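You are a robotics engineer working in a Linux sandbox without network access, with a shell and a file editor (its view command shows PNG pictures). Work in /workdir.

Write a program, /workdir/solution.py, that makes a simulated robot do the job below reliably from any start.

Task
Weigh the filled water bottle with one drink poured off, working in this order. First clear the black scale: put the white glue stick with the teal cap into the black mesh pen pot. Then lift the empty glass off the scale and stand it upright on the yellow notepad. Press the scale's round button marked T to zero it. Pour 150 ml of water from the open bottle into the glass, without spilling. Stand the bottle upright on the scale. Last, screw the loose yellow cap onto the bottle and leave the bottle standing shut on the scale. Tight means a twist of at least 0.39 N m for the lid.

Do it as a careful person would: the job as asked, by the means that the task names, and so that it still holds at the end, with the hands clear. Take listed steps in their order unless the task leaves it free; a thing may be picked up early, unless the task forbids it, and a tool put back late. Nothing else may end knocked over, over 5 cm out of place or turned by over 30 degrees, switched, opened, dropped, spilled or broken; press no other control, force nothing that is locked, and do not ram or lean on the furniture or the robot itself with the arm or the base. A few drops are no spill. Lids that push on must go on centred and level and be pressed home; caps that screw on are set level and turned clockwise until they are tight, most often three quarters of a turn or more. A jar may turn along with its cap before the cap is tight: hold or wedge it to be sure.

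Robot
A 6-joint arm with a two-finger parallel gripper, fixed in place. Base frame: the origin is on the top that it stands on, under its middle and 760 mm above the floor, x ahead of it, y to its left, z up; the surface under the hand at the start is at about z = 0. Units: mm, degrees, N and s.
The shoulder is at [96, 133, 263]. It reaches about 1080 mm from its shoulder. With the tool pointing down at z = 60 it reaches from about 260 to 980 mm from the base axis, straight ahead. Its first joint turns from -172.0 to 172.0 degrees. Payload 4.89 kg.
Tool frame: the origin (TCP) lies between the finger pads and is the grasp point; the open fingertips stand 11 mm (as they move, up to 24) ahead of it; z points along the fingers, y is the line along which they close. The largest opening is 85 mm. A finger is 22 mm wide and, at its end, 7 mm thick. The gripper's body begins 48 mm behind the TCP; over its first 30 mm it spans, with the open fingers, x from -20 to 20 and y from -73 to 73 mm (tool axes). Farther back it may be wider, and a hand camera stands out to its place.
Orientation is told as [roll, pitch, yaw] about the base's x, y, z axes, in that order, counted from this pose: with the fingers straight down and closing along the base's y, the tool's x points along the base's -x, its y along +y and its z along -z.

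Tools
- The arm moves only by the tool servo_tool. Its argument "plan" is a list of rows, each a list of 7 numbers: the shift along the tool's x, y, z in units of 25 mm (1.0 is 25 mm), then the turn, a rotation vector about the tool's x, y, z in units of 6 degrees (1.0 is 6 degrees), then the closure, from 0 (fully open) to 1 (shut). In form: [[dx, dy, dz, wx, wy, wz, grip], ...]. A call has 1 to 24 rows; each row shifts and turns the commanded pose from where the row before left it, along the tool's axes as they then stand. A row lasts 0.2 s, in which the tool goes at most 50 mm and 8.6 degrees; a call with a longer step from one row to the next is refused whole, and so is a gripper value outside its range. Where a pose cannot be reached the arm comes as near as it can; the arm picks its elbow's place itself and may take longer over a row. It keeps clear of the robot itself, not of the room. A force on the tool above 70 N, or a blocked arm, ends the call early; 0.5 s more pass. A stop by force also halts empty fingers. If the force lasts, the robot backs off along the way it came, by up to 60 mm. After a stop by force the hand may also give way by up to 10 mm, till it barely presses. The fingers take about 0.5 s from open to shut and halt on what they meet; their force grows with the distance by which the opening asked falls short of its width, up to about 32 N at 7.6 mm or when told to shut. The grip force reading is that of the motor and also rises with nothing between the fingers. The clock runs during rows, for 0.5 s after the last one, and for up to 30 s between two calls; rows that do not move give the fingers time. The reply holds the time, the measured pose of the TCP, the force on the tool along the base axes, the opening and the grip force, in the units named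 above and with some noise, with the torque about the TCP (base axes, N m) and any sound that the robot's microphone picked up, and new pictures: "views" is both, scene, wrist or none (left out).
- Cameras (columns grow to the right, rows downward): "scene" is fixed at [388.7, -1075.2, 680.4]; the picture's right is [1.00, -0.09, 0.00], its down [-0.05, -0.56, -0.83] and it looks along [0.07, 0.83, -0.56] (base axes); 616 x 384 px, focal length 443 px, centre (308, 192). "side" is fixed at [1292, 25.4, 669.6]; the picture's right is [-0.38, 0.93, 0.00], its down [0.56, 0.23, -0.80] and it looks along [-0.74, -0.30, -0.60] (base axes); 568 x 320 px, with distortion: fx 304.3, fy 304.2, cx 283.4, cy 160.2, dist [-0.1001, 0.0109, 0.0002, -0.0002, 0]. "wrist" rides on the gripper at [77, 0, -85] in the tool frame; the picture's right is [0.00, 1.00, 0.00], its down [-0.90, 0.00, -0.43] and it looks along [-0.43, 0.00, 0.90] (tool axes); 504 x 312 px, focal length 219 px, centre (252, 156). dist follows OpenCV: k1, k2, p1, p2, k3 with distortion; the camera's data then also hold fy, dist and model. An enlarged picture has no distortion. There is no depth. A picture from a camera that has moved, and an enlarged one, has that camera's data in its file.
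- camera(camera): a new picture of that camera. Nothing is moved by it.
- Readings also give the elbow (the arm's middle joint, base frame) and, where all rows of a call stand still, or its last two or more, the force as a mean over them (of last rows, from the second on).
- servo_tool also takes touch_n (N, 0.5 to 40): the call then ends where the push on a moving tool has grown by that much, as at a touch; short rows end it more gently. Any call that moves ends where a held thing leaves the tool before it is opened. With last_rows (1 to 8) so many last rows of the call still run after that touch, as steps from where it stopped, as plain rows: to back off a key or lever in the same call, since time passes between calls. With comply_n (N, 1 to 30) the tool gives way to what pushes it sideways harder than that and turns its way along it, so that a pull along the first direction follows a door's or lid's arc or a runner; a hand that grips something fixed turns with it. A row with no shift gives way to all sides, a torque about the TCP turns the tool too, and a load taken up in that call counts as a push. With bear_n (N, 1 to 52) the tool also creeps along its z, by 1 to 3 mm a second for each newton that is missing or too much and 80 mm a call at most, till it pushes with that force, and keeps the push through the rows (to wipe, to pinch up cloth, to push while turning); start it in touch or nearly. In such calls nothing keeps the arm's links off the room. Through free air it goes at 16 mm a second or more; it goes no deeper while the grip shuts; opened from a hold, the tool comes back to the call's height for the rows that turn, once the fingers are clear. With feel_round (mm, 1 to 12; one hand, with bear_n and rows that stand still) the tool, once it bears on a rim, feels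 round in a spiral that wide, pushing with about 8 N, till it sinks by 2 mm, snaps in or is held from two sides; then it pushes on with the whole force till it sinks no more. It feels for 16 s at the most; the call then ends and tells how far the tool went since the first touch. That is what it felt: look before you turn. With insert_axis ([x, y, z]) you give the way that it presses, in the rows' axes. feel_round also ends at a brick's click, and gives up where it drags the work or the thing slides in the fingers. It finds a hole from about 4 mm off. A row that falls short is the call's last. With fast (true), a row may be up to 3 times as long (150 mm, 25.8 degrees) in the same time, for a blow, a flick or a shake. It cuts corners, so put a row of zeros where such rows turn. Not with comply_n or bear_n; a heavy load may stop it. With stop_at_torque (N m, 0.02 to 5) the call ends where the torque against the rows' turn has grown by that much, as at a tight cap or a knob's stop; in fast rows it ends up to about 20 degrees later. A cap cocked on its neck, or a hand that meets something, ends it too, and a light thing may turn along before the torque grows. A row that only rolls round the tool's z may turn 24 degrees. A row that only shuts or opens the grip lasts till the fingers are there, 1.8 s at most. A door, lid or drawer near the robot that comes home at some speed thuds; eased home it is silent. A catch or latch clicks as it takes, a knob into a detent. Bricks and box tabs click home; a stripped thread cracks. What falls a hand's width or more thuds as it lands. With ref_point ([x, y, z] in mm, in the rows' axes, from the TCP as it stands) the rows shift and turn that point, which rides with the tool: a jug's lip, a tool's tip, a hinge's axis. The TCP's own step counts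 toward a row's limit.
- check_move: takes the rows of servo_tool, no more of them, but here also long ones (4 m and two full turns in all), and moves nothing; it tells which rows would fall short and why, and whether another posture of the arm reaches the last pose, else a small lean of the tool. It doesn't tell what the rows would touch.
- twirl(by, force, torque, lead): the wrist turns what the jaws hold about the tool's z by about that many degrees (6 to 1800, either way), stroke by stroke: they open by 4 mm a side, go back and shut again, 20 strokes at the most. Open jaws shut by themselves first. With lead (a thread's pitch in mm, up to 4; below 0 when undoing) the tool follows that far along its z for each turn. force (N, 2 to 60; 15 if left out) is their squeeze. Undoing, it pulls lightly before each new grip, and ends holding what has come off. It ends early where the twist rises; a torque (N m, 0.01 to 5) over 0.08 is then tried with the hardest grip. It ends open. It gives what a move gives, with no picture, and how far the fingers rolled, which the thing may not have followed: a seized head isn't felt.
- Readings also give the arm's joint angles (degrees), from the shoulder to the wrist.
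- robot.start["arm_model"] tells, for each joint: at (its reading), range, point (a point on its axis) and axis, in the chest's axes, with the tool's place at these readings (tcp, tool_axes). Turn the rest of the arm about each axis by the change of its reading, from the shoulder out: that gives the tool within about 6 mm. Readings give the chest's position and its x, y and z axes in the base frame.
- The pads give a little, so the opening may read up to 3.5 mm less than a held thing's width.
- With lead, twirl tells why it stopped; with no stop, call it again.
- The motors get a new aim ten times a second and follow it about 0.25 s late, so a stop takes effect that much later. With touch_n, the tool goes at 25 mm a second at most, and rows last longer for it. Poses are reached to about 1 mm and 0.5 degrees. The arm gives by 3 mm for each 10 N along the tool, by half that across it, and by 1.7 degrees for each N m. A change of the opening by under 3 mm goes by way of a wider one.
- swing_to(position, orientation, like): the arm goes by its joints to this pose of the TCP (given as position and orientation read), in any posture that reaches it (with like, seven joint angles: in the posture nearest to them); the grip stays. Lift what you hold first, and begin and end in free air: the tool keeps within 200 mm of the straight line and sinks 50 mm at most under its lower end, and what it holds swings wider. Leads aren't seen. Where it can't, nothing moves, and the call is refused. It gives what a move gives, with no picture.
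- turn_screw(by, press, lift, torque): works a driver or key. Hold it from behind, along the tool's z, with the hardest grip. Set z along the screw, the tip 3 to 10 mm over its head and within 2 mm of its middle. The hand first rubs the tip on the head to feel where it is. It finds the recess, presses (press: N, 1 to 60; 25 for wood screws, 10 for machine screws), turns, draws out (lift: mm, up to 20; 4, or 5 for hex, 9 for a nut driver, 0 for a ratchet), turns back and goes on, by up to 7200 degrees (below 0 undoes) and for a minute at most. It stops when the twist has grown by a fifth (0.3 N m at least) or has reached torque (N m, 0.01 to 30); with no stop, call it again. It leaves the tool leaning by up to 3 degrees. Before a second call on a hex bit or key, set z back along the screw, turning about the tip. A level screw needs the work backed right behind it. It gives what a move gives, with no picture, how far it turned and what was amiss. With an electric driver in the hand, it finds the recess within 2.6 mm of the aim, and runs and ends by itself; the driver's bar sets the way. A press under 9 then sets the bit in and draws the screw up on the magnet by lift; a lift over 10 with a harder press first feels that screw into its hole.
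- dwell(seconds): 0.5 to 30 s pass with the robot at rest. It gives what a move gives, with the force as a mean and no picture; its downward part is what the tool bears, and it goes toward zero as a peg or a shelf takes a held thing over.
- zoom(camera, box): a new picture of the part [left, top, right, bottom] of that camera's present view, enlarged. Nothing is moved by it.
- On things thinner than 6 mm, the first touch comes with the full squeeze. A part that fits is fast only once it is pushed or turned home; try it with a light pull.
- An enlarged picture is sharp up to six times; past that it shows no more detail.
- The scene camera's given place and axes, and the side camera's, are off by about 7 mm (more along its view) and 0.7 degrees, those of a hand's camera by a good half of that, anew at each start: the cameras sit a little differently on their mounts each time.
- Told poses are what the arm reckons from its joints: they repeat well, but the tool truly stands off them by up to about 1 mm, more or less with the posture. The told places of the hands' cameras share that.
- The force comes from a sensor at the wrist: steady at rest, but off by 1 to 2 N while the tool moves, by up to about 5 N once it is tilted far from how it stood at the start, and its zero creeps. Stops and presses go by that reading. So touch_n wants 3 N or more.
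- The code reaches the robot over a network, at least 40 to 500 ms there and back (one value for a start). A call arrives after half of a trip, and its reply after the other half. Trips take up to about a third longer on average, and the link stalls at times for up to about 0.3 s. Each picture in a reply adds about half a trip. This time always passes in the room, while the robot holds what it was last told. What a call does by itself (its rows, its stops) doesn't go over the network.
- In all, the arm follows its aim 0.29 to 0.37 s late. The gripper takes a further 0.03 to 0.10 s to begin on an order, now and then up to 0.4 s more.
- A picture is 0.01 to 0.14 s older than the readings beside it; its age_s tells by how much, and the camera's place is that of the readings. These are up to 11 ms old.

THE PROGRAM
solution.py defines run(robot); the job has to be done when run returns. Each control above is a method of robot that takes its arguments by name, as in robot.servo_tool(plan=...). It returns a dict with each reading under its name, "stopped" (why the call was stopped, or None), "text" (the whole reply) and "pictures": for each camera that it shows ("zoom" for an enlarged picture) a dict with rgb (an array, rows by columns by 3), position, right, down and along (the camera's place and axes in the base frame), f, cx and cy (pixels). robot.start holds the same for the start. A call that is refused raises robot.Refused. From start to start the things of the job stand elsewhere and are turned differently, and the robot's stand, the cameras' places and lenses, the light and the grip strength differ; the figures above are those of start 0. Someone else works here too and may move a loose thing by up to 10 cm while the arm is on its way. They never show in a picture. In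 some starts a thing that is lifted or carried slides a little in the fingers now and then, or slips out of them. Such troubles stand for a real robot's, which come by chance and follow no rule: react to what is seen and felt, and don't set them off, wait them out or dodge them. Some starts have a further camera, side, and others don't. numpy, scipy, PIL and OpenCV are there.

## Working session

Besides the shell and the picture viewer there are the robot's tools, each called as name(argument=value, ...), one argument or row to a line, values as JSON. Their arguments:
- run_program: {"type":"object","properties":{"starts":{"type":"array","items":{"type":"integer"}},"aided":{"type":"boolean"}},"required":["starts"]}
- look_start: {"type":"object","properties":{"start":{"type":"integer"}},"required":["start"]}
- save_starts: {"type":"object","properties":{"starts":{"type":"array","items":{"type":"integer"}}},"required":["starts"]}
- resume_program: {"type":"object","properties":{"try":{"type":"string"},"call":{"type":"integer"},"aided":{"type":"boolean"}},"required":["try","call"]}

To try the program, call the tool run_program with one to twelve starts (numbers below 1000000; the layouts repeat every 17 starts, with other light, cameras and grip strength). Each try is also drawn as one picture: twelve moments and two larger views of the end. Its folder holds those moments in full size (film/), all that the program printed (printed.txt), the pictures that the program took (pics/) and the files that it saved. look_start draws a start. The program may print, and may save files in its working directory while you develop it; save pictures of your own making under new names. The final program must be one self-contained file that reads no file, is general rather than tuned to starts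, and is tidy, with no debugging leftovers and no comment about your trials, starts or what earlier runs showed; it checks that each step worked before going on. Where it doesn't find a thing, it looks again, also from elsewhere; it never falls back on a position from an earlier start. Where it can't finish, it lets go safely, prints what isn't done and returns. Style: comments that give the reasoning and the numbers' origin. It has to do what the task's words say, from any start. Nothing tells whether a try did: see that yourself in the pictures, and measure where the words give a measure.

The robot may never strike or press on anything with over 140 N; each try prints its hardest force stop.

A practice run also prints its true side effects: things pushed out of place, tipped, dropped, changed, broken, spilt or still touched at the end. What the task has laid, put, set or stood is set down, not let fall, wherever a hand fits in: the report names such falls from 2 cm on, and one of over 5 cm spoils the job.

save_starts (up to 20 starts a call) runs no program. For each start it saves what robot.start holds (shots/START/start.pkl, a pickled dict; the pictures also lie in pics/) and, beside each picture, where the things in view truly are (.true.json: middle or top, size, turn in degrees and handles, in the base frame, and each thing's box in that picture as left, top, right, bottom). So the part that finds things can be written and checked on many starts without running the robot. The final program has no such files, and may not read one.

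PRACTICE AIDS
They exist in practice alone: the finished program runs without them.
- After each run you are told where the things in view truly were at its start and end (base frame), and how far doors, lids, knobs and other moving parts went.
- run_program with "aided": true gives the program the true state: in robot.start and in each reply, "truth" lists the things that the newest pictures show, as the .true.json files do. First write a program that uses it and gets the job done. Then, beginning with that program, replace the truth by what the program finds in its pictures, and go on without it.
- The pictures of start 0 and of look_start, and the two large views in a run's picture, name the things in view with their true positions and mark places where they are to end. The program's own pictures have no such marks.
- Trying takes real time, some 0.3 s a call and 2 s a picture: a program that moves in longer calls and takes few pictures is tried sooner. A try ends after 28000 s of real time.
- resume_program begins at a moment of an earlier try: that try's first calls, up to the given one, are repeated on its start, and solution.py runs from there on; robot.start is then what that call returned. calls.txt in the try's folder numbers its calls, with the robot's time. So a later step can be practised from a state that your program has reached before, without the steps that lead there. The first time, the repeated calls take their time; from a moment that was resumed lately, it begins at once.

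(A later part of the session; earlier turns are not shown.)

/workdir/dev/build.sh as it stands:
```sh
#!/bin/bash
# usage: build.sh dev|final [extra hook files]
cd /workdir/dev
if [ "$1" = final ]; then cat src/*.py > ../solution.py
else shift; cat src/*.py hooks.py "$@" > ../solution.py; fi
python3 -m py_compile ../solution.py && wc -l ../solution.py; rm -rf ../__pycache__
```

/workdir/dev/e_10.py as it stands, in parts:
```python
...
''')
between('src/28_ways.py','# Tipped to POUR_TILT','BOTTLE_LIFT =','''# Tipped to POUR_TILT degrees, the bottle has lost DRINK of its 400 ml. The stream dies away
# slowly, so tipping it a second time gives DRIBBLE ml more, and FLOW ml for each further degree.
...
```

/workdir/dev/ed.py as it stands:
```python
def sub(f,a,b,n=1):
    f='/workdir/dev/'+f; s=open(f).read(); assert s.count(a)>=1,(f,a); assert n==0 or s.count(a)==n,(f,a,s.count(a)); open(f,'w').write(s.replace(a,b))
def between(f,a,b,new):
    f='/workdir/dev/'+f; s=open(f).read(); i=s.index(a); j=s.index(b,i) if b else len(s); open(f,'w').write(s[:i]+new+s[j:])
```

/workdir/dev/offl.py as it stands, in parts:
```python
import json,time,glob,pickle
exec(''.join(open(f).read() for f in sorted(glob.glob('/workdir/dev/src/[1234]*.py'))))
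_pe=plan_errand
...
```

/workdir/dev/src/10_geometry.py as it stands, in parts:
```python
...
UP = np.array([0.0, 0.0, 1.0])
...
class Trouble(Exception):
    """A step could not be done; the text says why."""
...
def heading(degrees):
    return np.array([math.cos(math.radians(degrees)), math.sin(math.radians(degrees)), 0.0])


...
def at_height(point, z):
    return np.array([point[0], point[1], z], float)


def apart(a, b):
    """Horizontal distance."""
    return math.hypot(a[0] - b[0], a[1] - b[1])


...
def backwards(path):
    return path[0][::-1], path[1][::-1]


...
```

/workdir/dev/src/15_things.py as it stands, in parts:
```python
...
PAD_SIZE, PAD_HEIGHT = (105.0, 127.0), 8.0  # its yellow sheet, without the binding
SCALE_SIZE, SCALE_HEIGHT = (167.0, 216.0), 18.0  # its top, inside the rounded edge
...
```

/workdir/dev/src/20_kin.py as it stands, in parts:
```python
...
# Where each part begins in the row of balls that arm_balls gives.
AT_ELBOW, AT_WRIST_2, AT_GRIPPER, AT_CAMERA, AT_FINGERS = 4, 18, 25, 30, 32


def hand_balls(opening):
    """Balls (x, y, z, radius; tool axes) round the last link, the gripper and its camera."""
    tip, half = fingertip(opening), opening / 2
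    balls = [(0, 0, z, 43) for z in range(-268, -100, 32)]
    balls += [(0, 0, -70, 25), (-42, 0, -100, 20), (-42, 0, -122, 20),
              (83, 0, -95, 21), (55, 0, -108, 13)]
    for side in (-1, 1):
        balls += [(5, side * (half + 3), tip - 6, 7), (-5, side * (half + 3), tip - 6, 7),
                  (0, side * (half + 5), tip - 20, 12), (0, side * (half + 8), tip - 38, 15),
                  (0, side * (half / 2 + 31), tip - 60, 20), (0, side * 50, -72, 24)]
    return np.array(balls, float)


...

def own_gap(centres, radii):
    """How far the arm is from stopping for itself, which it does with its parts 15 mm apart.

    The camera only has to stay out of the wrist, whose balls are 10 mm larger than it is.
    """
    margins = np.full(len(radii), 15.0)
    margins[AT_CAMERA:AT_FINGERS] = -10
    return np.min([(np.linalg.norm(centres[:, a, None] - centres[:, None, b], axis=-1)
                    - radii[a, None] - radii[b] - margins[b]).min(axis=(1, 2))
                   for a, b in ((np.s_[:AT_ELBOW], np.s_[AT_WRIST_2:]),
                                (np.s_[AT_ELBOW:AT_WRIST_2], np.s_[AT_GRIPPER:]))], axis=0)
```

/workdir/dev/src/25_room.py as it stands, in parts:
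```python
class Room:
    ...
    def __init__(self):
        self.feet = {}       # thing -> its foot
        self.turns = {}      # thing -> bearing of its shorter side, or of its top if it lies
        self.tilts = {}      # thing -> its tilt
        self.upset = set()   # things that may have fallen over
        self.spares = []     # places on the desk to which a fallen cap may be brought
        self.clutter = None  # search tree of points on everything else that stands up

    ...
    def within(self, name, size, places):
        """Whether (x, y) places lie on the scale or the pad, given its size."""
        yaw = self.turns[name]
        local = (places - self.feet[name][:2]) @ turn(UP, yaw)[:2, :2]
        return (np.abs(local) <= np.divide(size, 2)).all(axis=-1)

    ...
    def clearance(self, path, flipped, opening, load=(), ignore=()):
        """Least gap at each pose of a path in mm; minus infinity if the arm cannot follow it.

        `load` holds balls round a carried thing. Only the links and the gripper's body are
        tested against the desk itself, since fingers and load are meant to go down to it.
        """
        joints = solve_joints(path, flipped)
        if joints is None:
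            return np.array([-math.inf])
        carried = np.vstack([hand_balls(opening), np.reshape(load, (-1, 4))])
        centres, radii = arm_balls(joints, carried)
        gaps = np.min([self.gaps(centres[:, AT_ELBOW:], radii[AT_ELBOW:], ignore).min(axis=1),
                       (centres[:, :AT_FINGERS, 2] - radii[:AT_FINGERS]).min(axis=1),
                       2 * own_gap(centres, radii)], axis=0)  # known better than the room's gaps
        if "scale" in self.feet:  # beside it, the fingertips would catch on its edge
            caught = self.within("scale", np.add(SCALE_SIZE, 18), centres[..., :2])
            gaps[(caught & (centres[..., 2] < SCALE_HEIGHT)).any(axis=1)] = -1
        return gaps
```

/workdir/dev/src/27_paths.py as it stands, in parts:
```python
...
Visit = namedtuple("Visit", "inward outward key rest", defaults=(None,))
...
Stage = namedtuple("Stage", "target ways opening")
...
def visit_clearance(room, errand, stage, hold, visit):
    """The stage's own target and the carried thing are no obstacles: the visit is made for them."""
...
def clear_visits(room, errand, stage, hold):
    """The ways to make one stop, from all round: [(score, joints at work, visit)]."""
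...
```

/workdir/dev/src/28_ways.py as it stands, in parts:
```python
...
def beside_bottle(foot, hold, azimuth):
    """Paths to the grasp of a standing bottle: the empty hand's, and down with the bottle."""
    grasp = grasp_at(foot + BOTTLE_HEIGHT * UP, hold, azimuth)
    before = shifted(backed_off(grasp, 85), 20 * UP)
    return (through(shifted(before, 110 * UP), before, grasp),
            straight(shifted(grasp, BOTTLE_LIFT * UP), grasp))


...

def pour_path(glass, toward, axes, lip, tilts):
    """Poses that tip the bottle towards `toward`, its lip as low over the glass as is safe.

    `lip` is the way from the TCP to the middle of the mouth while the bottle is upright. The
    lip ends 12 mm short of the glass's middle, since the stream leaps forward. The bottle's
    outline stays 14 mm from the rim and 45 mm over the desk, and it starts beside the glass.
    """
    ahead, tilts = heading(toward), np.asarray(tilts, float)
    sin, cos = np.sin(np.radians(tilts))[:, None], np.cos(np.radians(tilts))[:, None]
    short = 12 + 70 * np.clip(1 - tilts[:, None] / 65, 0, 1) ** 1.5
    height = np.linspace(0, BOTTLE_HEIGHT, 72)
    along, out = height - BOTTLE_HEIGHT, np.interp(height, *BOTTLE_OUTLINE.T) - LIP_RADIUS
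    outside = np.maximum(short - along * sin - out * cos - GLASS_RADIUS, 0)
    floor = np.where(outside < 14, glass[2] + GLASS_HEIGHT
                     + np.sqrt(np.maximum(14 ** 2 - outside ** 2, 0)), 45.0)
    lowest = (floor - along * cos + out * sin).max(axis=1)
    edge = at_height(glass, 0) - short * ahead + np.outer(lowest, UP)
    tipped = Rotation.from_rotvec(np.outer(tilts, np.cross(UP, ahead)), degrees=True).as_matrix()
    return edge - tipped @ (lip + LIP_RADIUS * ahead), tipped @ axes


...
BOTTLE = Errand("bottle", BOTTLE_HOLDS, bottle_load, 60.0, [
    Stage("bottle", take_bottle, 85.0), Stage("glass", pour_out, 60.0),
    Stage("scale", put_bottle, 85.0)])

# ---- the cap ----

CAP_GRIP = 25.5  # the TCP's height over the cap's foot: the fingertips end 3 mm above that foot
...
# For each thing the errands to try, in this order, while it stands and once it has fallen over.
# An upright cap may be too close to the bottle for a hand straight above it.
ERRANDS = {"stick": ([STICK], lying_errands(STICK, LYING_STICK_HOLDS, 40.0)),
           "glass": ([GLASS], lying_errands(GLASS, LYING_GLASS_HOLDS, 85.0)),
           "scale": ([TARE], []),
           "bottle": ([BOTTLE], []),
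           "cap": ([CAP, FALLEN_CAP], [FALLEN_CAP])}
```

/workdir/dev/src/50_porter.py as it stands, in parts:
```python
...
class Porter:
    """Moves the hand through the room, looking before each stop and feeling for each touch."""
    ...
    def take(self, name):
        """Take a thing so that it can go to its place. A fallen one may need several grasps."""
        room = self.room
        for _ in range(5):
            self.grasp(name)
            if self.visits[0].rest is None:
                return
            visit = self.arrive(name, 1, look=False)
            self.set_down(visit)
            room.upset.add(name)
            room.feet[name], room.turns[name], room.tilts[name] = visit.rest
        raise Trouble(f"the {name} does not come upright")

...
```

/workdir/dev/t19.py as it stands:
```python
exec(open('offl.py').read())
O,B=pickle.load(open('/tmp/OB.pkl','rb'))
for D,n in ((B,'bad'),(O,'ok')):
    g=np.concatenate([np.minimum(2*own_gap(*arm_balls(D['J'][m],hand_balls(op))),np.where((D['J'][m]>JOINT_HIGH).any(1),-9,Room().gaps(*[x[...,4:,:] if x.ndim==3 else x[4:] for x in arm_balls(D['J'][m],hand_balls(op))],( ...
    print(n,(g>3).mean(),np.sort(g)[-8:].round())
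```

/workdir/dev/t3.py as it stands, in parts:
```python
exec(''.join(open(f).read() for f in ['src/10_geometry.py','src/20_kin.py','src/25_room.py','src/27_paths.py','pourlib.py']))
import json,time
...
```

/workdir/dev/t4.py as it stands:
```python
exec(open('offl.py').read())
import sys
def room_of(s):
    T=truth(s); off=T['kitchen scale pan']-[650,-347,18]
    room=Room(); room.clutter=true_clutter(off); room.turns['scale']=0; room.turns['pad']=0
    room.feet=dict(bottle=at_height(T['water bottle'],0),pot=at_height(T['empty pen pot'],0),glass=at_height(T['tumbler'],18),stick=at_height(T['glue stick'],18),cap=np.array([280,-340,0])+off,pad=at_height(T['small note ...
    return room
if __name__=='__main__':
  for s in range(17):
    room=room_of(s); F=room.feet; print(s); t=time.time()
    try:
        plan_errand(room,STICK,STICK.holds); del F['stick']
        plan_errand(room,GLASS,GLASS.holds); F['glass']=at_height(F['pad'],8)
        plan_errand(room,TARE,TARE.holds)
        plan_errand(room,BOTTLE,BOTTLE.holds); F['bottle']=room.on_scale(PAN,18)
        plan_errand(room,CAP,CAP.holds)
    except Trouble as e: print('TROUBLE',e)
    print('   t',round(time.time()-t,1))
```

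```bash
cd /workdir/dev; cat > e_13.py <<'E'
from ed import *
sub('src/20_kin.py','''AT_ELBOW, AT_WRIST_2, AT_GRIPPER, AT_CAMERA, AT_FINGERS = 4, 18, 25, 30, 32
''','''AT_ELBOW, AT_WRIST_1, AT_WRIST_2, AT_CAMERA, AT_GRIPPER, AT_FINGERS = 4, 14, 18, 25, 27, 32
# Parts that can meet, and the gap between their balls at which the robot stops for itself. The
# camera may come nearer, since its ball and the wrist's are both some 15 mm too large.
OWN_PARTS = [(np.s_[:AT_ELBOW], np.s_[AT_WRIST_2:], 15),
             (np.s_[AT_ELBOW:AT_WRIST_1], np.s_[AT_GRIPPER:], 12),
             (np.s_[AT_WRIST_1:AT_WRIST_2], np.s_[AT_GRIPPER:], 5),
             (np.s_[AT_ELBOW:AT_WRIST_2], np.s_[AT_CAMERA:AT_GRIPPER], -33)]
''')
sub('src/20_kin.py','''    balls = [(0, 0, z, 43) for z in range(-268, -100, 32)]
    balls += [(0, 0, -70, 25), (-42, 0, -100, 20), (-42, 0, -122, 20),
              (83, 0, -95, 21), (55, 0, -108, 13)]
''','''    balls = [(0, 0, z, 43) for z in (-268, -236, -204, -172)]
    balls += [(83, 0, -95, 21), (55, 0, -108, 13), (0, 0, -140, 43), (0, 0, -108, 43),
              (0, 0, -70, 25), (-42, 0, -100, 20), (-42, 0, -122, 20)]
''')
sub('src/20_kin.py','round the last link, the gripper and its camera.','round the last link, the camera and the gripper.')
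between('src/20_kin.py','def own_gap(',None,'''def own_gap(centres, radii):
    """How far the arm is from stopping for itself, for each set of balls."""
    return np.min([(np.linalg.norm(centres[:, a, None] - centres[:, None, b], axis=-1)
                    - radii[a, None] - radii[b]).min(axis=(1, 2)) - stop
                   for a, b, stop in OWN_PARTS], axis=0)


''')
sub('src/25_room.py','2 * own_gap(centres, radii)], axis=0)  # known better than the room\'s gaps','3 * own_gap(centres, radii)], axis=0)  # known far better than the room')
E
python3 e_13.py; tail -30 src/20_kin.py | head -40; head -3 src/25_room.py; python3 t19.py;  python3 t4.py > t4.new3; cmp4() { paste <(grep -v "^   t" $1 | sed 's/\] \[[-0-9, ]*\] \[.*/]/') <(grep -v "^   t" $2| sed 's/\] \[[-0-9, ]*\] \[.*/]/') <(grep -v "^   t" $2) | awk -F'\t' '$1!=$2 {print "-" $1; print "+" $3} length($1)<3 {print $1}'; }; cmp4 t4.new2 t4.new3; grep bottle t4.new3
```

```text
    for side in (-1, 1):
        balls += [(5, side * (half + 3), tip - 6, 7), (-5, side * (half + 3), tip - 6, 7),
                  (0, side * (half + 5), tip - 20, 12), (0, side * (half + 8), tip - 38, 15),
                  (0, side * (half / 2 + 31), tip - 60, 20), (0, side * 50, -72, 24)]
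    return np.array(balls, float)


def arm_balls(joints, carried):
    """Centres (set, ball, 3) and radii of the arm's links and of balls that ride on the tool."""
    f = arm_frames(joints)
    side = f["wrist1"] + WRIST_SIDE * f["left"]
    links = [(SHOULDER + (f["elbow"] - SHOULDER) * s + 138 * f["left"], radius)
             for s, radius in ((0, 72), (0.25, 64), (0.5, 64), (0.75, 64))]
    links += [(f["elbow"] + s * f["left"], 72) for s in (0, 70, 140)]
    links += [(f["elbow"] + (f["wrist1"] - f["elbow"]) * s, 54) for s in np.arange(1, 8) / 8]
    links += [(f["elbow"] + (f["wrist1"] - f["elbow"]) * 1.04, 58)]
    links += [(f["wrist1"] + s * f["left"], 52) for s in (-20, 30, 80)]
    links += [(side + s * f["link"], 50) for s in (-20, 20, 60)]
    riding = f["tcp"][:, None] + np.einsum("nij,mj->nmi", f["axes"], carried[:, :3])
    return (np.concatenate([np.stack([c for c, _ in links], axis=1), riding], axis=1),
            np.concatenate([[r for _, r in links], carried[:, 3]]))


def own_gap(centres, radii):
    """How far the arm is from stopping for itself, for each set of balls."""
    return np.min([(np.linalg.norm(centres[:, a, None] - centres[:, None, b], axis=-1)
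                    - radii[a, None] - radii[b]).min(axis=(1, 2)) - stop
                   for a, b, stop in OWN_PARTS], axis=0)


class Room:
    """Where things stand, and how closely a planned path passes them."""

bad 0.00631911532385466 [1. 2. 2. 2. 5. 9. 9. 9.]
ok 0.7443040651266057 [142. 142. 142. 142. 152. 154. 156. 158.]
0
-   # bottle (70, 95.0, 0) 1 1 0 [-110, (-30, 90), -40]
+   # bottle (70, 95.0, 0) 1 0 0 [80, (60, -90), 50] [42, 83, 111] [(35, 188), (35, 206)]
1
2
-   # bottle (70, 95.0, 0) 1 1 0 [-90, (-60, 90), -70]
+   # bottle (70, 95.0, 0) 1 0 0 [70, (70, -90), 70] [42, 83, 111] [(35, 188), (35, 206)]
3
4
5
6
7
8
9
10
-   # bottle (80, 95.0, 0) 1 1 0 [-80, (-50, 90), -70]
+   # bottle (70, 95.0, 0) 1 1 0 [-80, (0, -90), -50] [12, 38, 70] [(28, 200), (35, 260)]
11
12
13
14
15
-   # bottle (70, 95.0, 0) 1 1 0 [-80, (-50, 90), -70]
+   # bottle (70, 95.0, 0) 1 1 0 [-80, (0, -90), -40] [30, 38, 85] [(35, 260), (35, 206)]
16
-   # bottle (70, 95.0, 0) 1 1 0 [-90, (-50, 90), -80]
+   # bottle (70, 95.0, 0) 1 1 0 [-70, (0, -90), -50] [81, 38, 91] [(35, 188), (35, 260)]
   # bottle (70, 95.0, 0) 1 0 0 [80, (60, -90), 50] [42, 83, 111] [(35, 188), (35, 206)]
   # bottle (70, 95.0, 0) 1 1 0 [-80, (-10, 90), -30] [37, 68, 91] [(35, 188), (35, 206)]
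   # bottle (70, 95.0, 0) 1 0 0 [70, (70, -90), 70] [42, 83, 111] [(35, 188), (35, 206)]
   # bottle (70, 95.0, 0) 1 1 0 [-110, (-20, 90), -40] [53, 83, 87] [(35, 188), (35, 206)]
   # bottle (70, 95.0, 0) 1 0 0 [100, (80, -90), 80] [38, 83, 111] [(35, 188), (35, 206)]
   # bottle (70, 95.0, 0) 1 1 0 [-70, (-10, 90), -30] [36, 83, 86] [(35, 188), (35, 206)]
   # bottle (70, 95.0, 0) 1 1 0 [-80, (-40, 90), -60] [32, 47, 101] [(32, 188), (35, 206)]
   # bottle (70, 95.0, 0) 1 1 0 [-80, (-20, 90), -40] [39, 52, 87] [(35, 188), (35, 206)]
   # bottle (70, 95.0, 0) 1 1 0 [-70, (-10, -90), -10] [93, 42, 81] [(33, 260), (35, 260)]
   # bottle (70, 95.0, 0) 1 0 0 [90, (90, -90), 90] [90, 83, 111] [(35, 188), (35, 206)]
   # bottle (70, 95.0, 0) 1 1 0 [-80, (0, -90), -50] [12, 38, 70] [(28, 200), (35, 260)]
   # bottle (70, 95.0, 0) 1 1 0 [-90, (-30, -90), -60] [77, 53, 101] [(35, 188), (35, 206)]
   # bottle (70, 95.0, 0) 1 1 0 [-70, (-10, 90), -30] [78, 46, 91] [(35, 188), (35, 206)]
   # bottle (70, 95.0, 0) 1 1 0 [-100, (-20, 90), -40] [74, 63, 87] [(35, 188), (35, 206)]
   # bottle (70, 95.0, 0) 1 1 0 [-70, (-10, 90), -30] [52, 83, 86] [(35, 188), (35, 206)]
   # bottle (70, 95.0, 0) 1 1 0 [-80, (0, -90), -40] [30, 38, 85] [(35, 260), (35, 206)]
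   # bottle (70, 95.0, 0) 1 1 0 [-70, (0, -90), -50] [81, 38, 91] [(35, 188), (35, 260)]
```

```bash
cd /workdir/dev; grep -n "upset" src/*.py; cat > t21.py <<'E'
exec(open('t4.py').read().split("if __name__")[0])
def score(room):
    out=_pe(room,BOTTLE,BOTTLE.holds)
    if out is None: return -1
    _,hold,visits=out
    return round(min(visit_clearance(room,BOTTLE,s,hold,v) for s,v in zip(BOTTLE.stages,visits)))
rng=np.random.default_rng(int(sys.argv[1]))
for s in range(int(sys.argv[1]),17,2):
    room=room_of(s); F=room.feet; del F['stick']; F['glass']=at_height(F['pad'],8); b=F['bottle'].copy()
    places=np.linspace(at_height(F['cap'],0),F['scale'],8)[1:5]; res=[]
    for p in places:
        F['bottle']=p; res.append(score(room) if not room.within('pad',np.add(PAD_SIZE,70),p[None,:2])[0] and apart(p,F['pot'])>80 else None)
    moved=[]
    while len(moved)<6:
        p=b+rng.uniform(50,100)*heading(rng.uniform(0,360))
        if p[1]<F['scale'][1]-90 or room.within('pad',np.add(PAD_SIZE,70),p[None,:2])[0] or room.within('scale',np.add(SCALE_SIZE,70),p[None,:2])[0] or apart(p,F['pot'])<80 or apart(p,F['cap'])<55 or room.clutter.query(p+40*UP)[0]<40 or (p[0]<200 and p[1]>-230): continue
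        F['bottle']=p; sc=score(room)
        moved.append(sc if sc>=0 else ('X',p[:2].round().tolist(),any(clear_visits(room,BOTTLE,BOTTLE.stages[0],h) for h in BOTTLE.holds)))
    print(s,b[:2],res,moved,flush=True)
E
python3 t21.py 0 > a.out & python3 t21.py 1 > b.out; wait; sort -n a.out b.out
```

```text
src/25_room.py:13:        self.upset = set()   # things that may have fallen over
src/46_eye.py:139:        tilts = [0, *FALLEN.get(name, ())] if name in self.room.upset else [0]
src/50_porter.py:166:        self.room.upset.discard(name)
src/50_porter.py:178:            room.upset.add(name)
src/50_porter.py:212:            room.upset.add(name)
0 [ 192. -394.] [39, 52, 52, 43] [46, 52, 55, 36, 39, 40]
1 [ 314. -426.] [39, 52, 52, 43] [68, 66, 56, 41, 53, 65]
2 [ 331. -295.] [38, 41, 39, 50] [49, 44, 53, 80, 46, 51]
3 [ 174. -397.] [39, 52, 52, 43] [35, 37, 47, 35, 63, 39]
4 [ 166. -307.] [69, 45, 42, 43] [33, 25, 60, 18, 23, 25]
5 [ 445. -310.] [71, 83, 39, 34] [65, 44, 70, 83, 54, 55]
6 [ 364. -293.] [39, 48, 48, 34] [35, 48, 41, 33, 41, 48]
7 [ 360. -368.] [39, 52, 52, 43] [52, 52, 49, 52, 49, 52]
8 [ 508. -466.] [39, 42, 39, 34] [42, 42, 42, 42, 42, 42]
9 [ 437. -253.] [71, 83, 39, 34] [35, 83, 52, 37, 58, 33]
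10 [ 316. -243.] [15, 20, 38, 34] [('X', [330.0, -150.0], True), ('X', [303.0, -188.0], True), ('X', [261.0, -209.0], True), ('X', [249.0, -171.0], True), 33, 24]
11 [ 364. -435.] [39, 52, 39, 43] [42, 53, 37, 53, 53, 53]
12 [ 394. -463.] [39, 52, 46, 43] [44, 46, 46, 46, 46, 46]
13 [ 249. -424.] [39, 52, 52, 43] [55, 47, 37, 45, 46, 55]
14 [ 406. -395.] [71, 83, 39, 34] [33, 41, 47, 52, 44, 41]
15 [ 357. -271.] [38, 38, 38, 38] [42, 26, 38, 34, 42, 38]
16 [ 450. -441.] [38, 38, 38, 34] [38, 38, 38, 38, 38, 38]
```

```bash
cd /workdir/dev; cat x6.py; cat > e_14.py <<'E'
from ed import *
sub('src/28_ways.py','''def pour_path(glass''','''def put_bottle_aside(room, hold, azimuth):
    for index, place in enumerate(room.spares):
        if apart(place, room.feet["bottle"]) > 40:
            empty, loaded = beside_bottle(place, hold, azimuth)
            yield Visit(loaded, backwards(empty), (azimuth, index), (place, 0, 0))


def pour_path(glass''')
sub('src/28_ways.py','''    Stage("scale", put_bottle, 85.0)])
''','''    Stage("scale", put_bottle, 85.0)])
BOTTLE_ASIDE = BOTTLE._replace(
    stages=[BOTTLE.stages[0], Stage("spare place", put_bottle_aside, 85.0)])
''')
sub('src/28_ways.py','''# An upright cap may be too close to the bottle for a hand straight above it.
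''','''# The bottle may be so near the robot that no grasp there will also do for pouring, and an upright
# cap too close to the bottle for a hand straight above it.
''')
sub('src/28_ways.py','"bottle": ([BOTTLE], []),','"bottle": ([BOTTLE, BOTTLE_ASIDE], []),')
sub('src/25_room.py','# places on the desk to which a fallen cap may be brought','# places on the desk at which a thing can be taken up anew')
sub('src/50_porter.py','A fallen one may need several grasps.','That may need several grasps.')
sub('src/50_porter.py','raise Trouble(f"the {name} does not come upright")','raise Trouble(f"the {name} does not come to lie so that it can be taken")')
E
python3 e_14.py; cat > x7.py <<'E'

# injection: the first plan for the bottle has to put it aside
_aside = [1]
def _plan(self, name, index, inner=Porter.plan):
    if name == 'bottle' and _aside[0] and index == 0:
        _aside[0] = 0; keep = ERRANDS['bottle']; ERRANDS['bottle'] = ([BOTTLE_ASIDE], [])
        try: return inner(self, name, index)
        finally: ERRANDS['bottle'] = keep
    return inner(self, name, index)
Porter.plan = _plan
E
python3 t8.py > t8.new 2>&1; tail -30 t8.new; cat t8.py | head -40
```

```text
# the first grasp of the bottle is made too high, without the program knowing
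_DONE = set()
def _aimed(self, index, key, inner=Porter.aimed):
    if self.errand is BOTTLE and index == 0 and not self.arm.holding and 'slid' not in _DONE and _sys._getframe(1).f_code.co_name == 'grasp':
        _DONE.add('slid'); up = (16, 24, 30)[round(float(self.arm.robot.start['pictures']['scene']['position'][0]) * 10) % 3]
        NOTE('SLIDE', up); v = inner(self, index, key)
        return v._replace(inward=shifted(v.inward, up * UP), outward=shifted(v.outward, up * UP))
    return inner(self, index, key)
Porter.aimed = _aimed
Traceback (most recent call last):
  File "/workdir/dev/t8.py", line 4, in <module>
    name=sys.argv[1]; ok=0;n=0;steps=[];T=[]
         ~~~~~~~~^^^
IndexError: list index out of range
exec(open('t4.py').read().split("if __name__")[0])
import io,contextlib
rng=np.random.default_rng(int(sys.argv[2]) if len(sys.argv)>2 else 0)
name=sys.argv[1]; ok=0;n=0;steps=[];T=[]
def solve(room,name):
    log=[]
    for k in range(5):
        for e in ERRANDS[name][room.tilts[name]!=0]:
            out=_pe(room,e,e.holds)
            if out: break
        else: return None,log
        _,h,v=out; log.append((h.lean,round(h.depth),int(h.camera_on_top),h.end,[x.key for x in v]))
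        if v[-1].rest is None: return k+1,log
        room.feet[name],room.turns[name],room.tilts[name]=v[-1].rest
    return None,log
for s in range(17):
  for k in range(3):
    room=room_of(s); F=room.feet; room.tilts={k:0 for k in F}
    places = np.linspace(at_height(room.feet["cap"], 0), room.feet["scale"], 8)[:4]
    room.spares = places[~room.within("pad", np.add(PAD_SIZE, 70), places[:, :2])]
    if name!='stick': del F['stick']
    if name=='cap': F['glass']=at_height(F['pad'],8); F['bottle']=room.on_scale(PAN,18)
    a,b=F[name],F[dict(stick='pot',glass='pad',cap='bottle')[name]]
    while True:
        p=a+(b-a)*rng.uniform()+rng.normal(0,50,3); p[2]=0; az=rng.uniform(-180,180)
        r,l=SIZES[name]; P=np.array([p+heading(az)*t*(l/2-min(r,l/2)*.5) for t in (-1,0,1)])
        g=room.ground(name,P[:,:2],90)
        if p[1]>-480 and np.ptp(g)==0 and room.gaps(P+(g[0]+r)*UP,r,(name,)).min()>0: break
    F[name]=at_height(p,g[0]); room.turns[name]=az; room.tilts[name]=90 if name!='cap' else (0,90,180)[k]
    t=time.time(); n+=1; desc=(s,np.round(F[name]).tolist(),round(az),room.tilts[name],'near',{k:round(apart(v,p)) for k,v in F.items() if k!=name and apart(v,p)<150})
    r,log=solve(room,name); T.append(time.time()-t)
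    if r: ok+=1; steps.append(r)
    if not r or ('-v' in sys.argv and r>1): print('OK ' if r else 'BAD',*desc,log)
print(name,ok,'of',n,np.bincount(steps),'time',round(np.mean(T),1),round(max(T),1))
```

```bash
cd /workdir/dev; sed -i "s#glob.glob('/workdir/dev/src/\[1234\]\*.py')#glob.glob('/workdir/dev/%s/[1234]*.py'%__import__('os').environ.get('SRC','src'))#" offl.py; (for n in stick glass cap; do SRC=src_old6 python3 t8.py $n 0 | tail -1; done > a.out) & (for n in stick glass cap; do python3 t8.py $n 0 | cut -c1-150; done > b.out); wait; cat a.out; echo; cat b.out; ./build.sh dev x7.py; python3 lint.py | tail -5
```

```text
stick 45 of 51 [ 0 39  6] time 0.2 1.1
glass 50 of 51 [ 0 38 12] time 0.3 1.4
cap 46 of 51 [ 0 17  9 17  3] time 0.4 1.2

BAD 2 [974.0, -213.0, 0.0] 120 90 near {'pot': 109} []
BAD 4 [937.0, -427.0, 0.0] 84 90 near {'pot': 141} []
BAD 8 [735.0, -257.0, 0.0] -27 90 near {'glass': 127, 'scale': 137} []
BAD 11 [756.0, -360.0, 0.0] 90 90 near {'pot': 92, 'glass': 142, 'pad': 141, 'scale': 106} []
BAD 13 [1007.0, -346.0, 0.0] 47 90 near {'pot': 57} []
BAD 16 [744.0, -400.0, 0.0] -45 90 near {'pot': 55, 'scale': 148} []
stick 45 of 51 [ 0 39  6] time 0.2 1.3
BAD 8 [891.0, -342.0, 0.0] 130 90 near {'pot': 82, 'pad': 85} []
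glass 50 of 51 [ 0 38 12] time 0.3 1.5
BAD 0 [683.0, -299.0, 18.0] 157 90 near {'bottle': 58, 'scale': 74} []
BAD 5 [658.0, -311.0, 18.0] 173 90 near {'bottle': 59, 'scale': 58} []
BAD 8 [561.0, -327.0, 0.0] 148 90 near {'bottle': 91, 'scale': 97} []
BAD 9 [579.0, -371.0, 18.0] -43 90 near {'bottle': 77, 'scale': 60} []
BAD 13 [504.0, -277.0, 0.0] 3 90 near {} []
cap 46 of 51 [ 0 17  9 17  3] time 0.5 1.2
2063 ../solution.py
line 2022 176
line 2023 109
line 2025 147
line 2040 111
line 2043 109
```

```bash
cd /workdir/dev; cat summ.py; cat disp.py; python3 summ.py ../runs/024* ../runs/025* ../runs/026* ../runs/027* | cut -c1-220 | head -70; python3 disp.py ../runs/024* ../runs/025* ../runs/026* ../runs/027*
```

```text
import sys,re,numpy as np
for d in sys.argv[1:]:
    L=open(d.rstrip('/')+'/log.txt').read().split('\n'); print('==',d)
    last=''; errs=[]; bel={}
    for i,l in enumerate(L):
        if re.match(r'\d+ [\d.]+ ',l): last=l
        m=re.match(r'# saw (\w+) .* belief ([\d.]+)(?: tilt \d+ turn \S+)?(?: err \[(.*)\])?',l)
        if m:
            bel[m[1]]=min(bel.get(m[1],9),float(m[2]))
            if m[3]:
                e=np.hypot(*[float(x) for x in m[3].split(',')][:2])
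                if e>4.5: print('   ',l[:100],'after',last[:9])
        m=re.match(r'#   moved (.*?) (\[.*?\]) -> (\[.*?\]) tilt (\d+)',l)
        if m and (np.linalg.norm(np.subtract(eval(m[2]),eval(m[3])))>7 or int(m[4])>2): print('   ',l[4:120],'| after',last[:50])
        if re.search('TROUBLE|CRASH|leant|blocked|thud|crack|held thing|feel_round|# weak',l): print('  ',l[:260])
    H=[re.search(r'held (.*?) (\[.*\]) tilt (\d+)',l) for l in L]; seen={}
    for m in H:
        if m:
            v=np.array(eval(m[2]))
            if m[1] in seen and np.linalg.norm(v-seen[m[1]])>2.5: print('    slid',m[1],seen[m[1]],'->',v,'tilt',m[3])
            seen[m[1]]=v
    print('   touch',*[l.split()[-1] for l in L if l.startswith('# touch')],'| hand',*[l[10:] .replace(' ','/') for l in L if l.startswith('# in hand')],'| belief',*['%s %.2f'%(k[:3],v) for k,v in bel.items()])
    tw=[re.search(r' F (\S+) M \S+,(\S+) w',l) for l in L if ' sv  2 p' in l]
    print('   twist',*[m[2] for m in tw if float(m[1].split(',')[2])>30],'| dw',*[l.split(' F ')[1].split()[0].split(',')[2] for l in L if 'dw seconds=1 ' in l][::1],'|',last[:10])
from data import *
import sys
ims=[];labs=[]
for run in sys.argv[1:]:
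    run=run.rstrip('/').split('/')[-1]
    try: s=load(run,'dev_end')[-1]
    except Exception as e: continue
    ims.append(cv2.resize(s['pic']['rgb'],(240,150),interpolation=cv2.INTER_AREA)); labs.append(run)
montage(ims,6,labels=labs)
== ../runs/024_start10
    # saw pad [819.3, -94.9, 0.0] belief 1.81 err [-6.3, 0.6, 0.0] after 35 48.5 s
   51 104.0 sv  1 p 727,-283.5,259.4 o 16.8,-9.8,-33 F -0.15,-1.09,0.94 M 0.17,0.04,0.07 w 38.9 0.1 | heard: thud
   # TROUBLE Dropped what was held has left the fingers
   95 178.9 sv  1 p 783.8,-115.9,235.2 o -50.8,-21.6,4.1 F 2.66,0.65,0.15 M -0.04,0.16,-0.23 w 85.3 0.0 | heard: thud
   # TROUBLE Dropped what was held has left the fingers
   249 491.2 sv  8 p 595.8,-290.9,259.8 o 1.3,0.4,37.6 F 0.3,-0.1,0.2 M 0.01,0.06,0 w 14.4 0.2 | stopped in row 8: the held thing left the tool; the commanded pose is now the measured one
   touch 0.1 3.0 -0.4 0.43 | hand 85.5/78.0 86.0/77.5 82.5/81.0 84.5/78.5 | belief sca 1.21 pad 1.62 pot 1.65 bot 1.31 gla 1.60 sti 1.56 cap 1.62
   twist 0.22 0.36 0.42 0.45 | dw 0.99 0.82 1.31 2.4 2.88 3.01 2.69 | 256 505.2 
== ../runs/024_start19
   51 92.9 sv  1 p 662.4,-282.4,259.8 o -13.5,-15.5,-49.3 F 0.39,-0.04,0.38 M 0.03,0.06,-0.06 w 38.9 0.1 | heard: thud
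   # TROUBLE Dropped what was held has left the fingers
    moved glue stick [926.0, -319.0, 53.0] -> [923.0, -319.0, 53.0] tilt 180 yaw 28.0 | after 101 176.3 sv  1 p 912.8,-323.3,109.8 o 0.3,-44.8,2
   # TROUBLE Dropped what was held has left the fingers
   272 488.5 sv  8 p 596.3,-344.8,259.4 o 1.2,0.4,33.4 F 1,-0.8,1 M 0.05,0.07,-0.01 w 15.1 0.0 | stopped in row 8: the held thing left the tool; the commanded pose is now the measured one
   touch -1.24 0.2 1.4 -0.2 -0.17 | hand 95.0/69.5 94.0/70.5 93.5/71.0 94.5/70.0 | belief sca 1.26 pad 1.52 pot 1.60 bot 1.63 gla 1.52 sti 1.34 cap 1.68
   twist 0.22 0.33 0.41 0.44 | dw 0.46 1.3 -4.12 -3.83 -3.41 -3.15 -2.91 | 279 502.1 
== ../runs/024_start31
    # saw pad [821.3, -99.7, 0.0] belief 1.73 err [-4.3, -4.2, 0.0] after 35 62.3 s
   51 122.8 sv  1 p 752.2,-249.2,181.9 o 2.9,-22.2,-40 F -0.05,-0.56,-0.82 M 0.02,-0.02,-0.01 w 39.1 0.1 | heard: thud
   # TROUBLE Dropped what was held has left the fingers
   95 221.8 sv  19 p 784.4,-226.5,259.4 o -27.2,0.1,77.9 F -0.1,-1.2,-0.3 M 0.07,-0.05,0.04 w 22.4 0.1 | heard: thud stopped in row 19: the held thing left the tool; the commanded pose is now the measured one
   # TROUBLE Dropped what was held has left the fingers
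    moved glue stick [850.0, -294.0, 13.0] -> [853.0, -294.0, 13.0] tilt 90 yaw -1.0 | after 96 223.4 sv  1 p 784.7,-225.1,259.6 o -27.1,0.4,78
   # TROUBLE Dropped what was held has left the fingers
    moved tumbler [759.0, -153.0, 53.0] -> [760.0, -147.0, 52.0] tilt 12 yaw 20.0 | after 181 421.5 sv  1 p 777.9,-121.8,130.3 o -37.9,-30.2
    # saw glass [755.4, -147.4, 0.0] belief 1.13 err [-4.6, -0.4, 3.0] after 206 469.1
    # saw glass [769.1, -151.3, 0.0] belief 1.26 err [9.1, -4.3, 3.0] after 212 495.5
    moved tumbler [815.0, -90.0, 59.0] -> [822.0, -93.0, 54.0] tilt 0 yaw 24.0 | after 225 522.6 sv  1 p 825.7,-96,86.1 o 0,-14.9,-20.1 F
   296 700.0 sv  14 p 371.7,-329.7,221.7 o 0.2,0.1,57.9 F -0.8,0,0.5 M -0.02,-0.09,0 w 28.3 0.1 | heard: thud stopped in row 14: the held thing left the tool; the commanded pose is now the measured one
   # TROUBLE Dropped what was held has left the fingers
   373 872.3 sv  8 p 596.3,-294.5,259.5 o 1.1,0.4,37.5 F 0,-0.4,1.3 M -0.01,-0.07,-0.01 w 15.2 0.5 | stopped in row 8: the held thing left the tool; the commanded pose is now the measured one
   touch -0.3 0.06 0.1 -0.1 1.9 -0.07 | hand 96.0/69.0 96.5/68.5 96.5/69.0 96.5/68.5 | belief sca 1.34 pad 1.49 pot 1.50 bot 1.46 gla 1.13 sti 1.51 cap 1.80
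   twist 0.24 0.4 0.43 0.44 | dw -0.76 -0.76 -3.58 -2.62 -2.68 -2.67 -2.12 | 380 889.2 
== ../runs/024_start4
   51 117.5 sv  1 p 856.2,-327.2,212 o 12.9,50.3,-153.6 F -0.38,-1.1,1.61 M 0.07,0.14,0.09 w 38.8 0.1 | heard: thud
   # TROUBLE Dropped what was held has left the fingers
   100 226.1 sv  22 p 1040.7,-377.3,146.1 o 0,-55.1,0 F 0.4,-0.7,1.7 M 0.08,0.25,0.11 w 21.7 0.1 | heard: thud stopped in row 22: the held thing left the tool; the commanded pose is now the measured one
   # TROUBLE Dropped what was held has left the fingers
   # TROUBLE Dropped what was held has left the fingers
   294 651.9 sv  8 p 647.4,-296.4,260 o 1.1,0.2,39.3 F 0.6,0.3,1 M -0.09,-0.02,0.01 w 15.2 0.1 | stopped in row 8: the held thing left the tool; the commanded pose is now the measured one
   touch 1.1 1.6 -0.6 0.03 | hand 103.5/64.0 95.0/70.0 94.5/70.5 94.0/69.0 | belief sca 1.34 pad 1.64 pot 1.39 bot 1.74 gla 1.47 sti 1.49 cap 1.69
   twist 0.26 0.38 0.54 0.46 | dw 1.79 1.44 -2.02 -1.28 -0.96 -0.83 -0.77 -0.69 | 301 668.4 
== ../runs/025_start12
   205 406.3 sv  8 p 649.7,-344.9,259.4 o 1.4,0.3,35.7 F 0.9,-1.6,1.7 M 0.15,0.04,-0.01 w 15.2 0.5 | stopped in row 8: the held thing left the tool; the commanded pose is now the measured one
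    slid water bottle [-10.5   2.1   3.7] -> [-11.5   0.2   5.1] tilt 63
   touch -0.01 0.3 -0.2 -0.7 -0.27 | hand 95.5/70.5 96.0/70.0 96.5/70.0 95.5/70.5 96.5/70.0 96.0/70.0 | belief sca 1.36 pad 1.63 pot 1.61 bot 1.64 gla 1.64 sti 1.79 cap 1.81
   twist 0.27 0.37 0.47 0.46 | dw -3.26 -2.98 -2.47 -2.88 -2.44 -2.3 -1.82 -2.35 -2.01 -2.17 -2 | 212 420.4 
== ../runs/025_start14
   202 384.9 sv  8 p 597.9,-296.5,259.3 o 0.9,0.6,31.3 F -0.5,0.6,-0.8 M -0.08,-0.06,0 w 15.1 0.1 | stopped in row 8: the held thing left the tool; the commanded pose is now the measured one
   touch -0.06 0.6 1.1 -0.6 0.13 | hand 95.5/69.0 96.0/68.5 96.0/68.5 96.0/68.5 96.0/68.5 96.0/68.5 | belief sca 1.36 pad 1.63 pot 1.71 bot 1.52 gla 1.77 sti 1.73 cap 1.81
   twist 0.25 0.17 0.39 0.48 0.47 | dw -3.2 -2.46 -2.48 -3.11 -2.25 -1.74 -3.06 -2.06 -2 | 209 397.4 
== ../runs/025_start25
   221 482.6 sv  8 p 645.6,-343.1,259.9 o 1.3,0.7,35.4 F -0.1,0.3,-0.1 M -0.03,-0.02,-0.03 w 15.1 0.1 | stopped in row 8: the held thing left the tool; the commanded pose is now the measured one
    slid water bottle [-11.9   0.3   0.9] -> [-16.6   0.2  -0.5] tilt 63
    slid water bottle [-17.7  -0.2  -0.3] -> [-16.9   0.    2.2] tilt 0
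   touch 0.0 -2.2 2.2 0.8 0.23 | hand 94.5/81.0 94.5/81.5 95.0/80.5 94.5/81.5 91.5/72.0 92.5/71.0 91.5/72.0 90.0/70.0 | belief sca 1.32 pad 1.42 pot 1.64 bot 1.41 gla 1.60 sti 1.66 cap 1.75
   twist 0.19 0.29 0.45 0.43 | dw -2.41 -2.55 -2.34 -2.06 -1.94 -1.85 -2.19 -1.82 -1.8 -1.98 -1.41 -1.94 -1.39 -1.3 | 228 496.9 
== ../runs/025_start30
   69 123.0 sv  13 p 749.9,-226.4,144.8 o 0,-14.6,-27.5 F 1.3,-0.4,-0.4 M 0.05,0.18,0.01 w 0.0 31.5 | stopped in row 9: the held thing left the tool; the commanded pose is now the measured one
   # TROUBLE Dropped what was held has left the fingers
   244 456.0 sv  8 p 647.5,-348.4,259.4 o 1.3,0.5,35.2 F 0.1,-0.2,1.2 M -0.02,-0.06,0.03 w 15.2 0.8 | stopped in row 8: the held thing left the tool; the commanded pose is now the measured one
    slid water bottle [-10.8   0.8   3.7] -> [-16.5   0.7   5. ] tilt 63
   touch 0.29 0.4 5.3 -0.8 -0.07 | hand 95.0/69.5 96.5/68.0 92.5/66.5 91.5/67.0 92.5/66.5 92.0/66.5 | belief sca 1.36 pad 1.35 pot 1.73 bot 1.66 gla 1.67 sti 1.73 cap 1.78
   twist 0.31 0.42 0.47 0.52 | dw -1.29 -0.77 -0.46 -0.16 0.18 0.05 0.02 -0.2 0.09 0.48 -0.07 | 251 469.9 
== ../runs/025_start6
   205 405.1 sv  8 p 648.7,-343.5,259.5 o 0.8,0.5,35.8 F -0.7,0.6,2 M -0.14,-0.19,-0.03 w 15.5 0.9 | stopped in row 8: the held thing left the tool; the commanded pose is now the measured one
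   touch 0.4 1.1 1.0 -0.2 0.13 | hand 94.5/70.0 95.0/69.5 95.5/69.5 95.0/69.5 95.5/69.5 95.0/69.5 | belief sca 1.37 pad 1.64 pot 1.60 bot 1.30 gla 1.76 sti 1.67 cap 1.66
   twist 0.26 0.35 0.45 0.45 | dw -6.88 -7.6 -6.99 -6.79 -6.91 -5.32 -6.93 -6.93 -6.94 -5.96 -5.44 | 212 419.1 
== ../runs/025_start9
```

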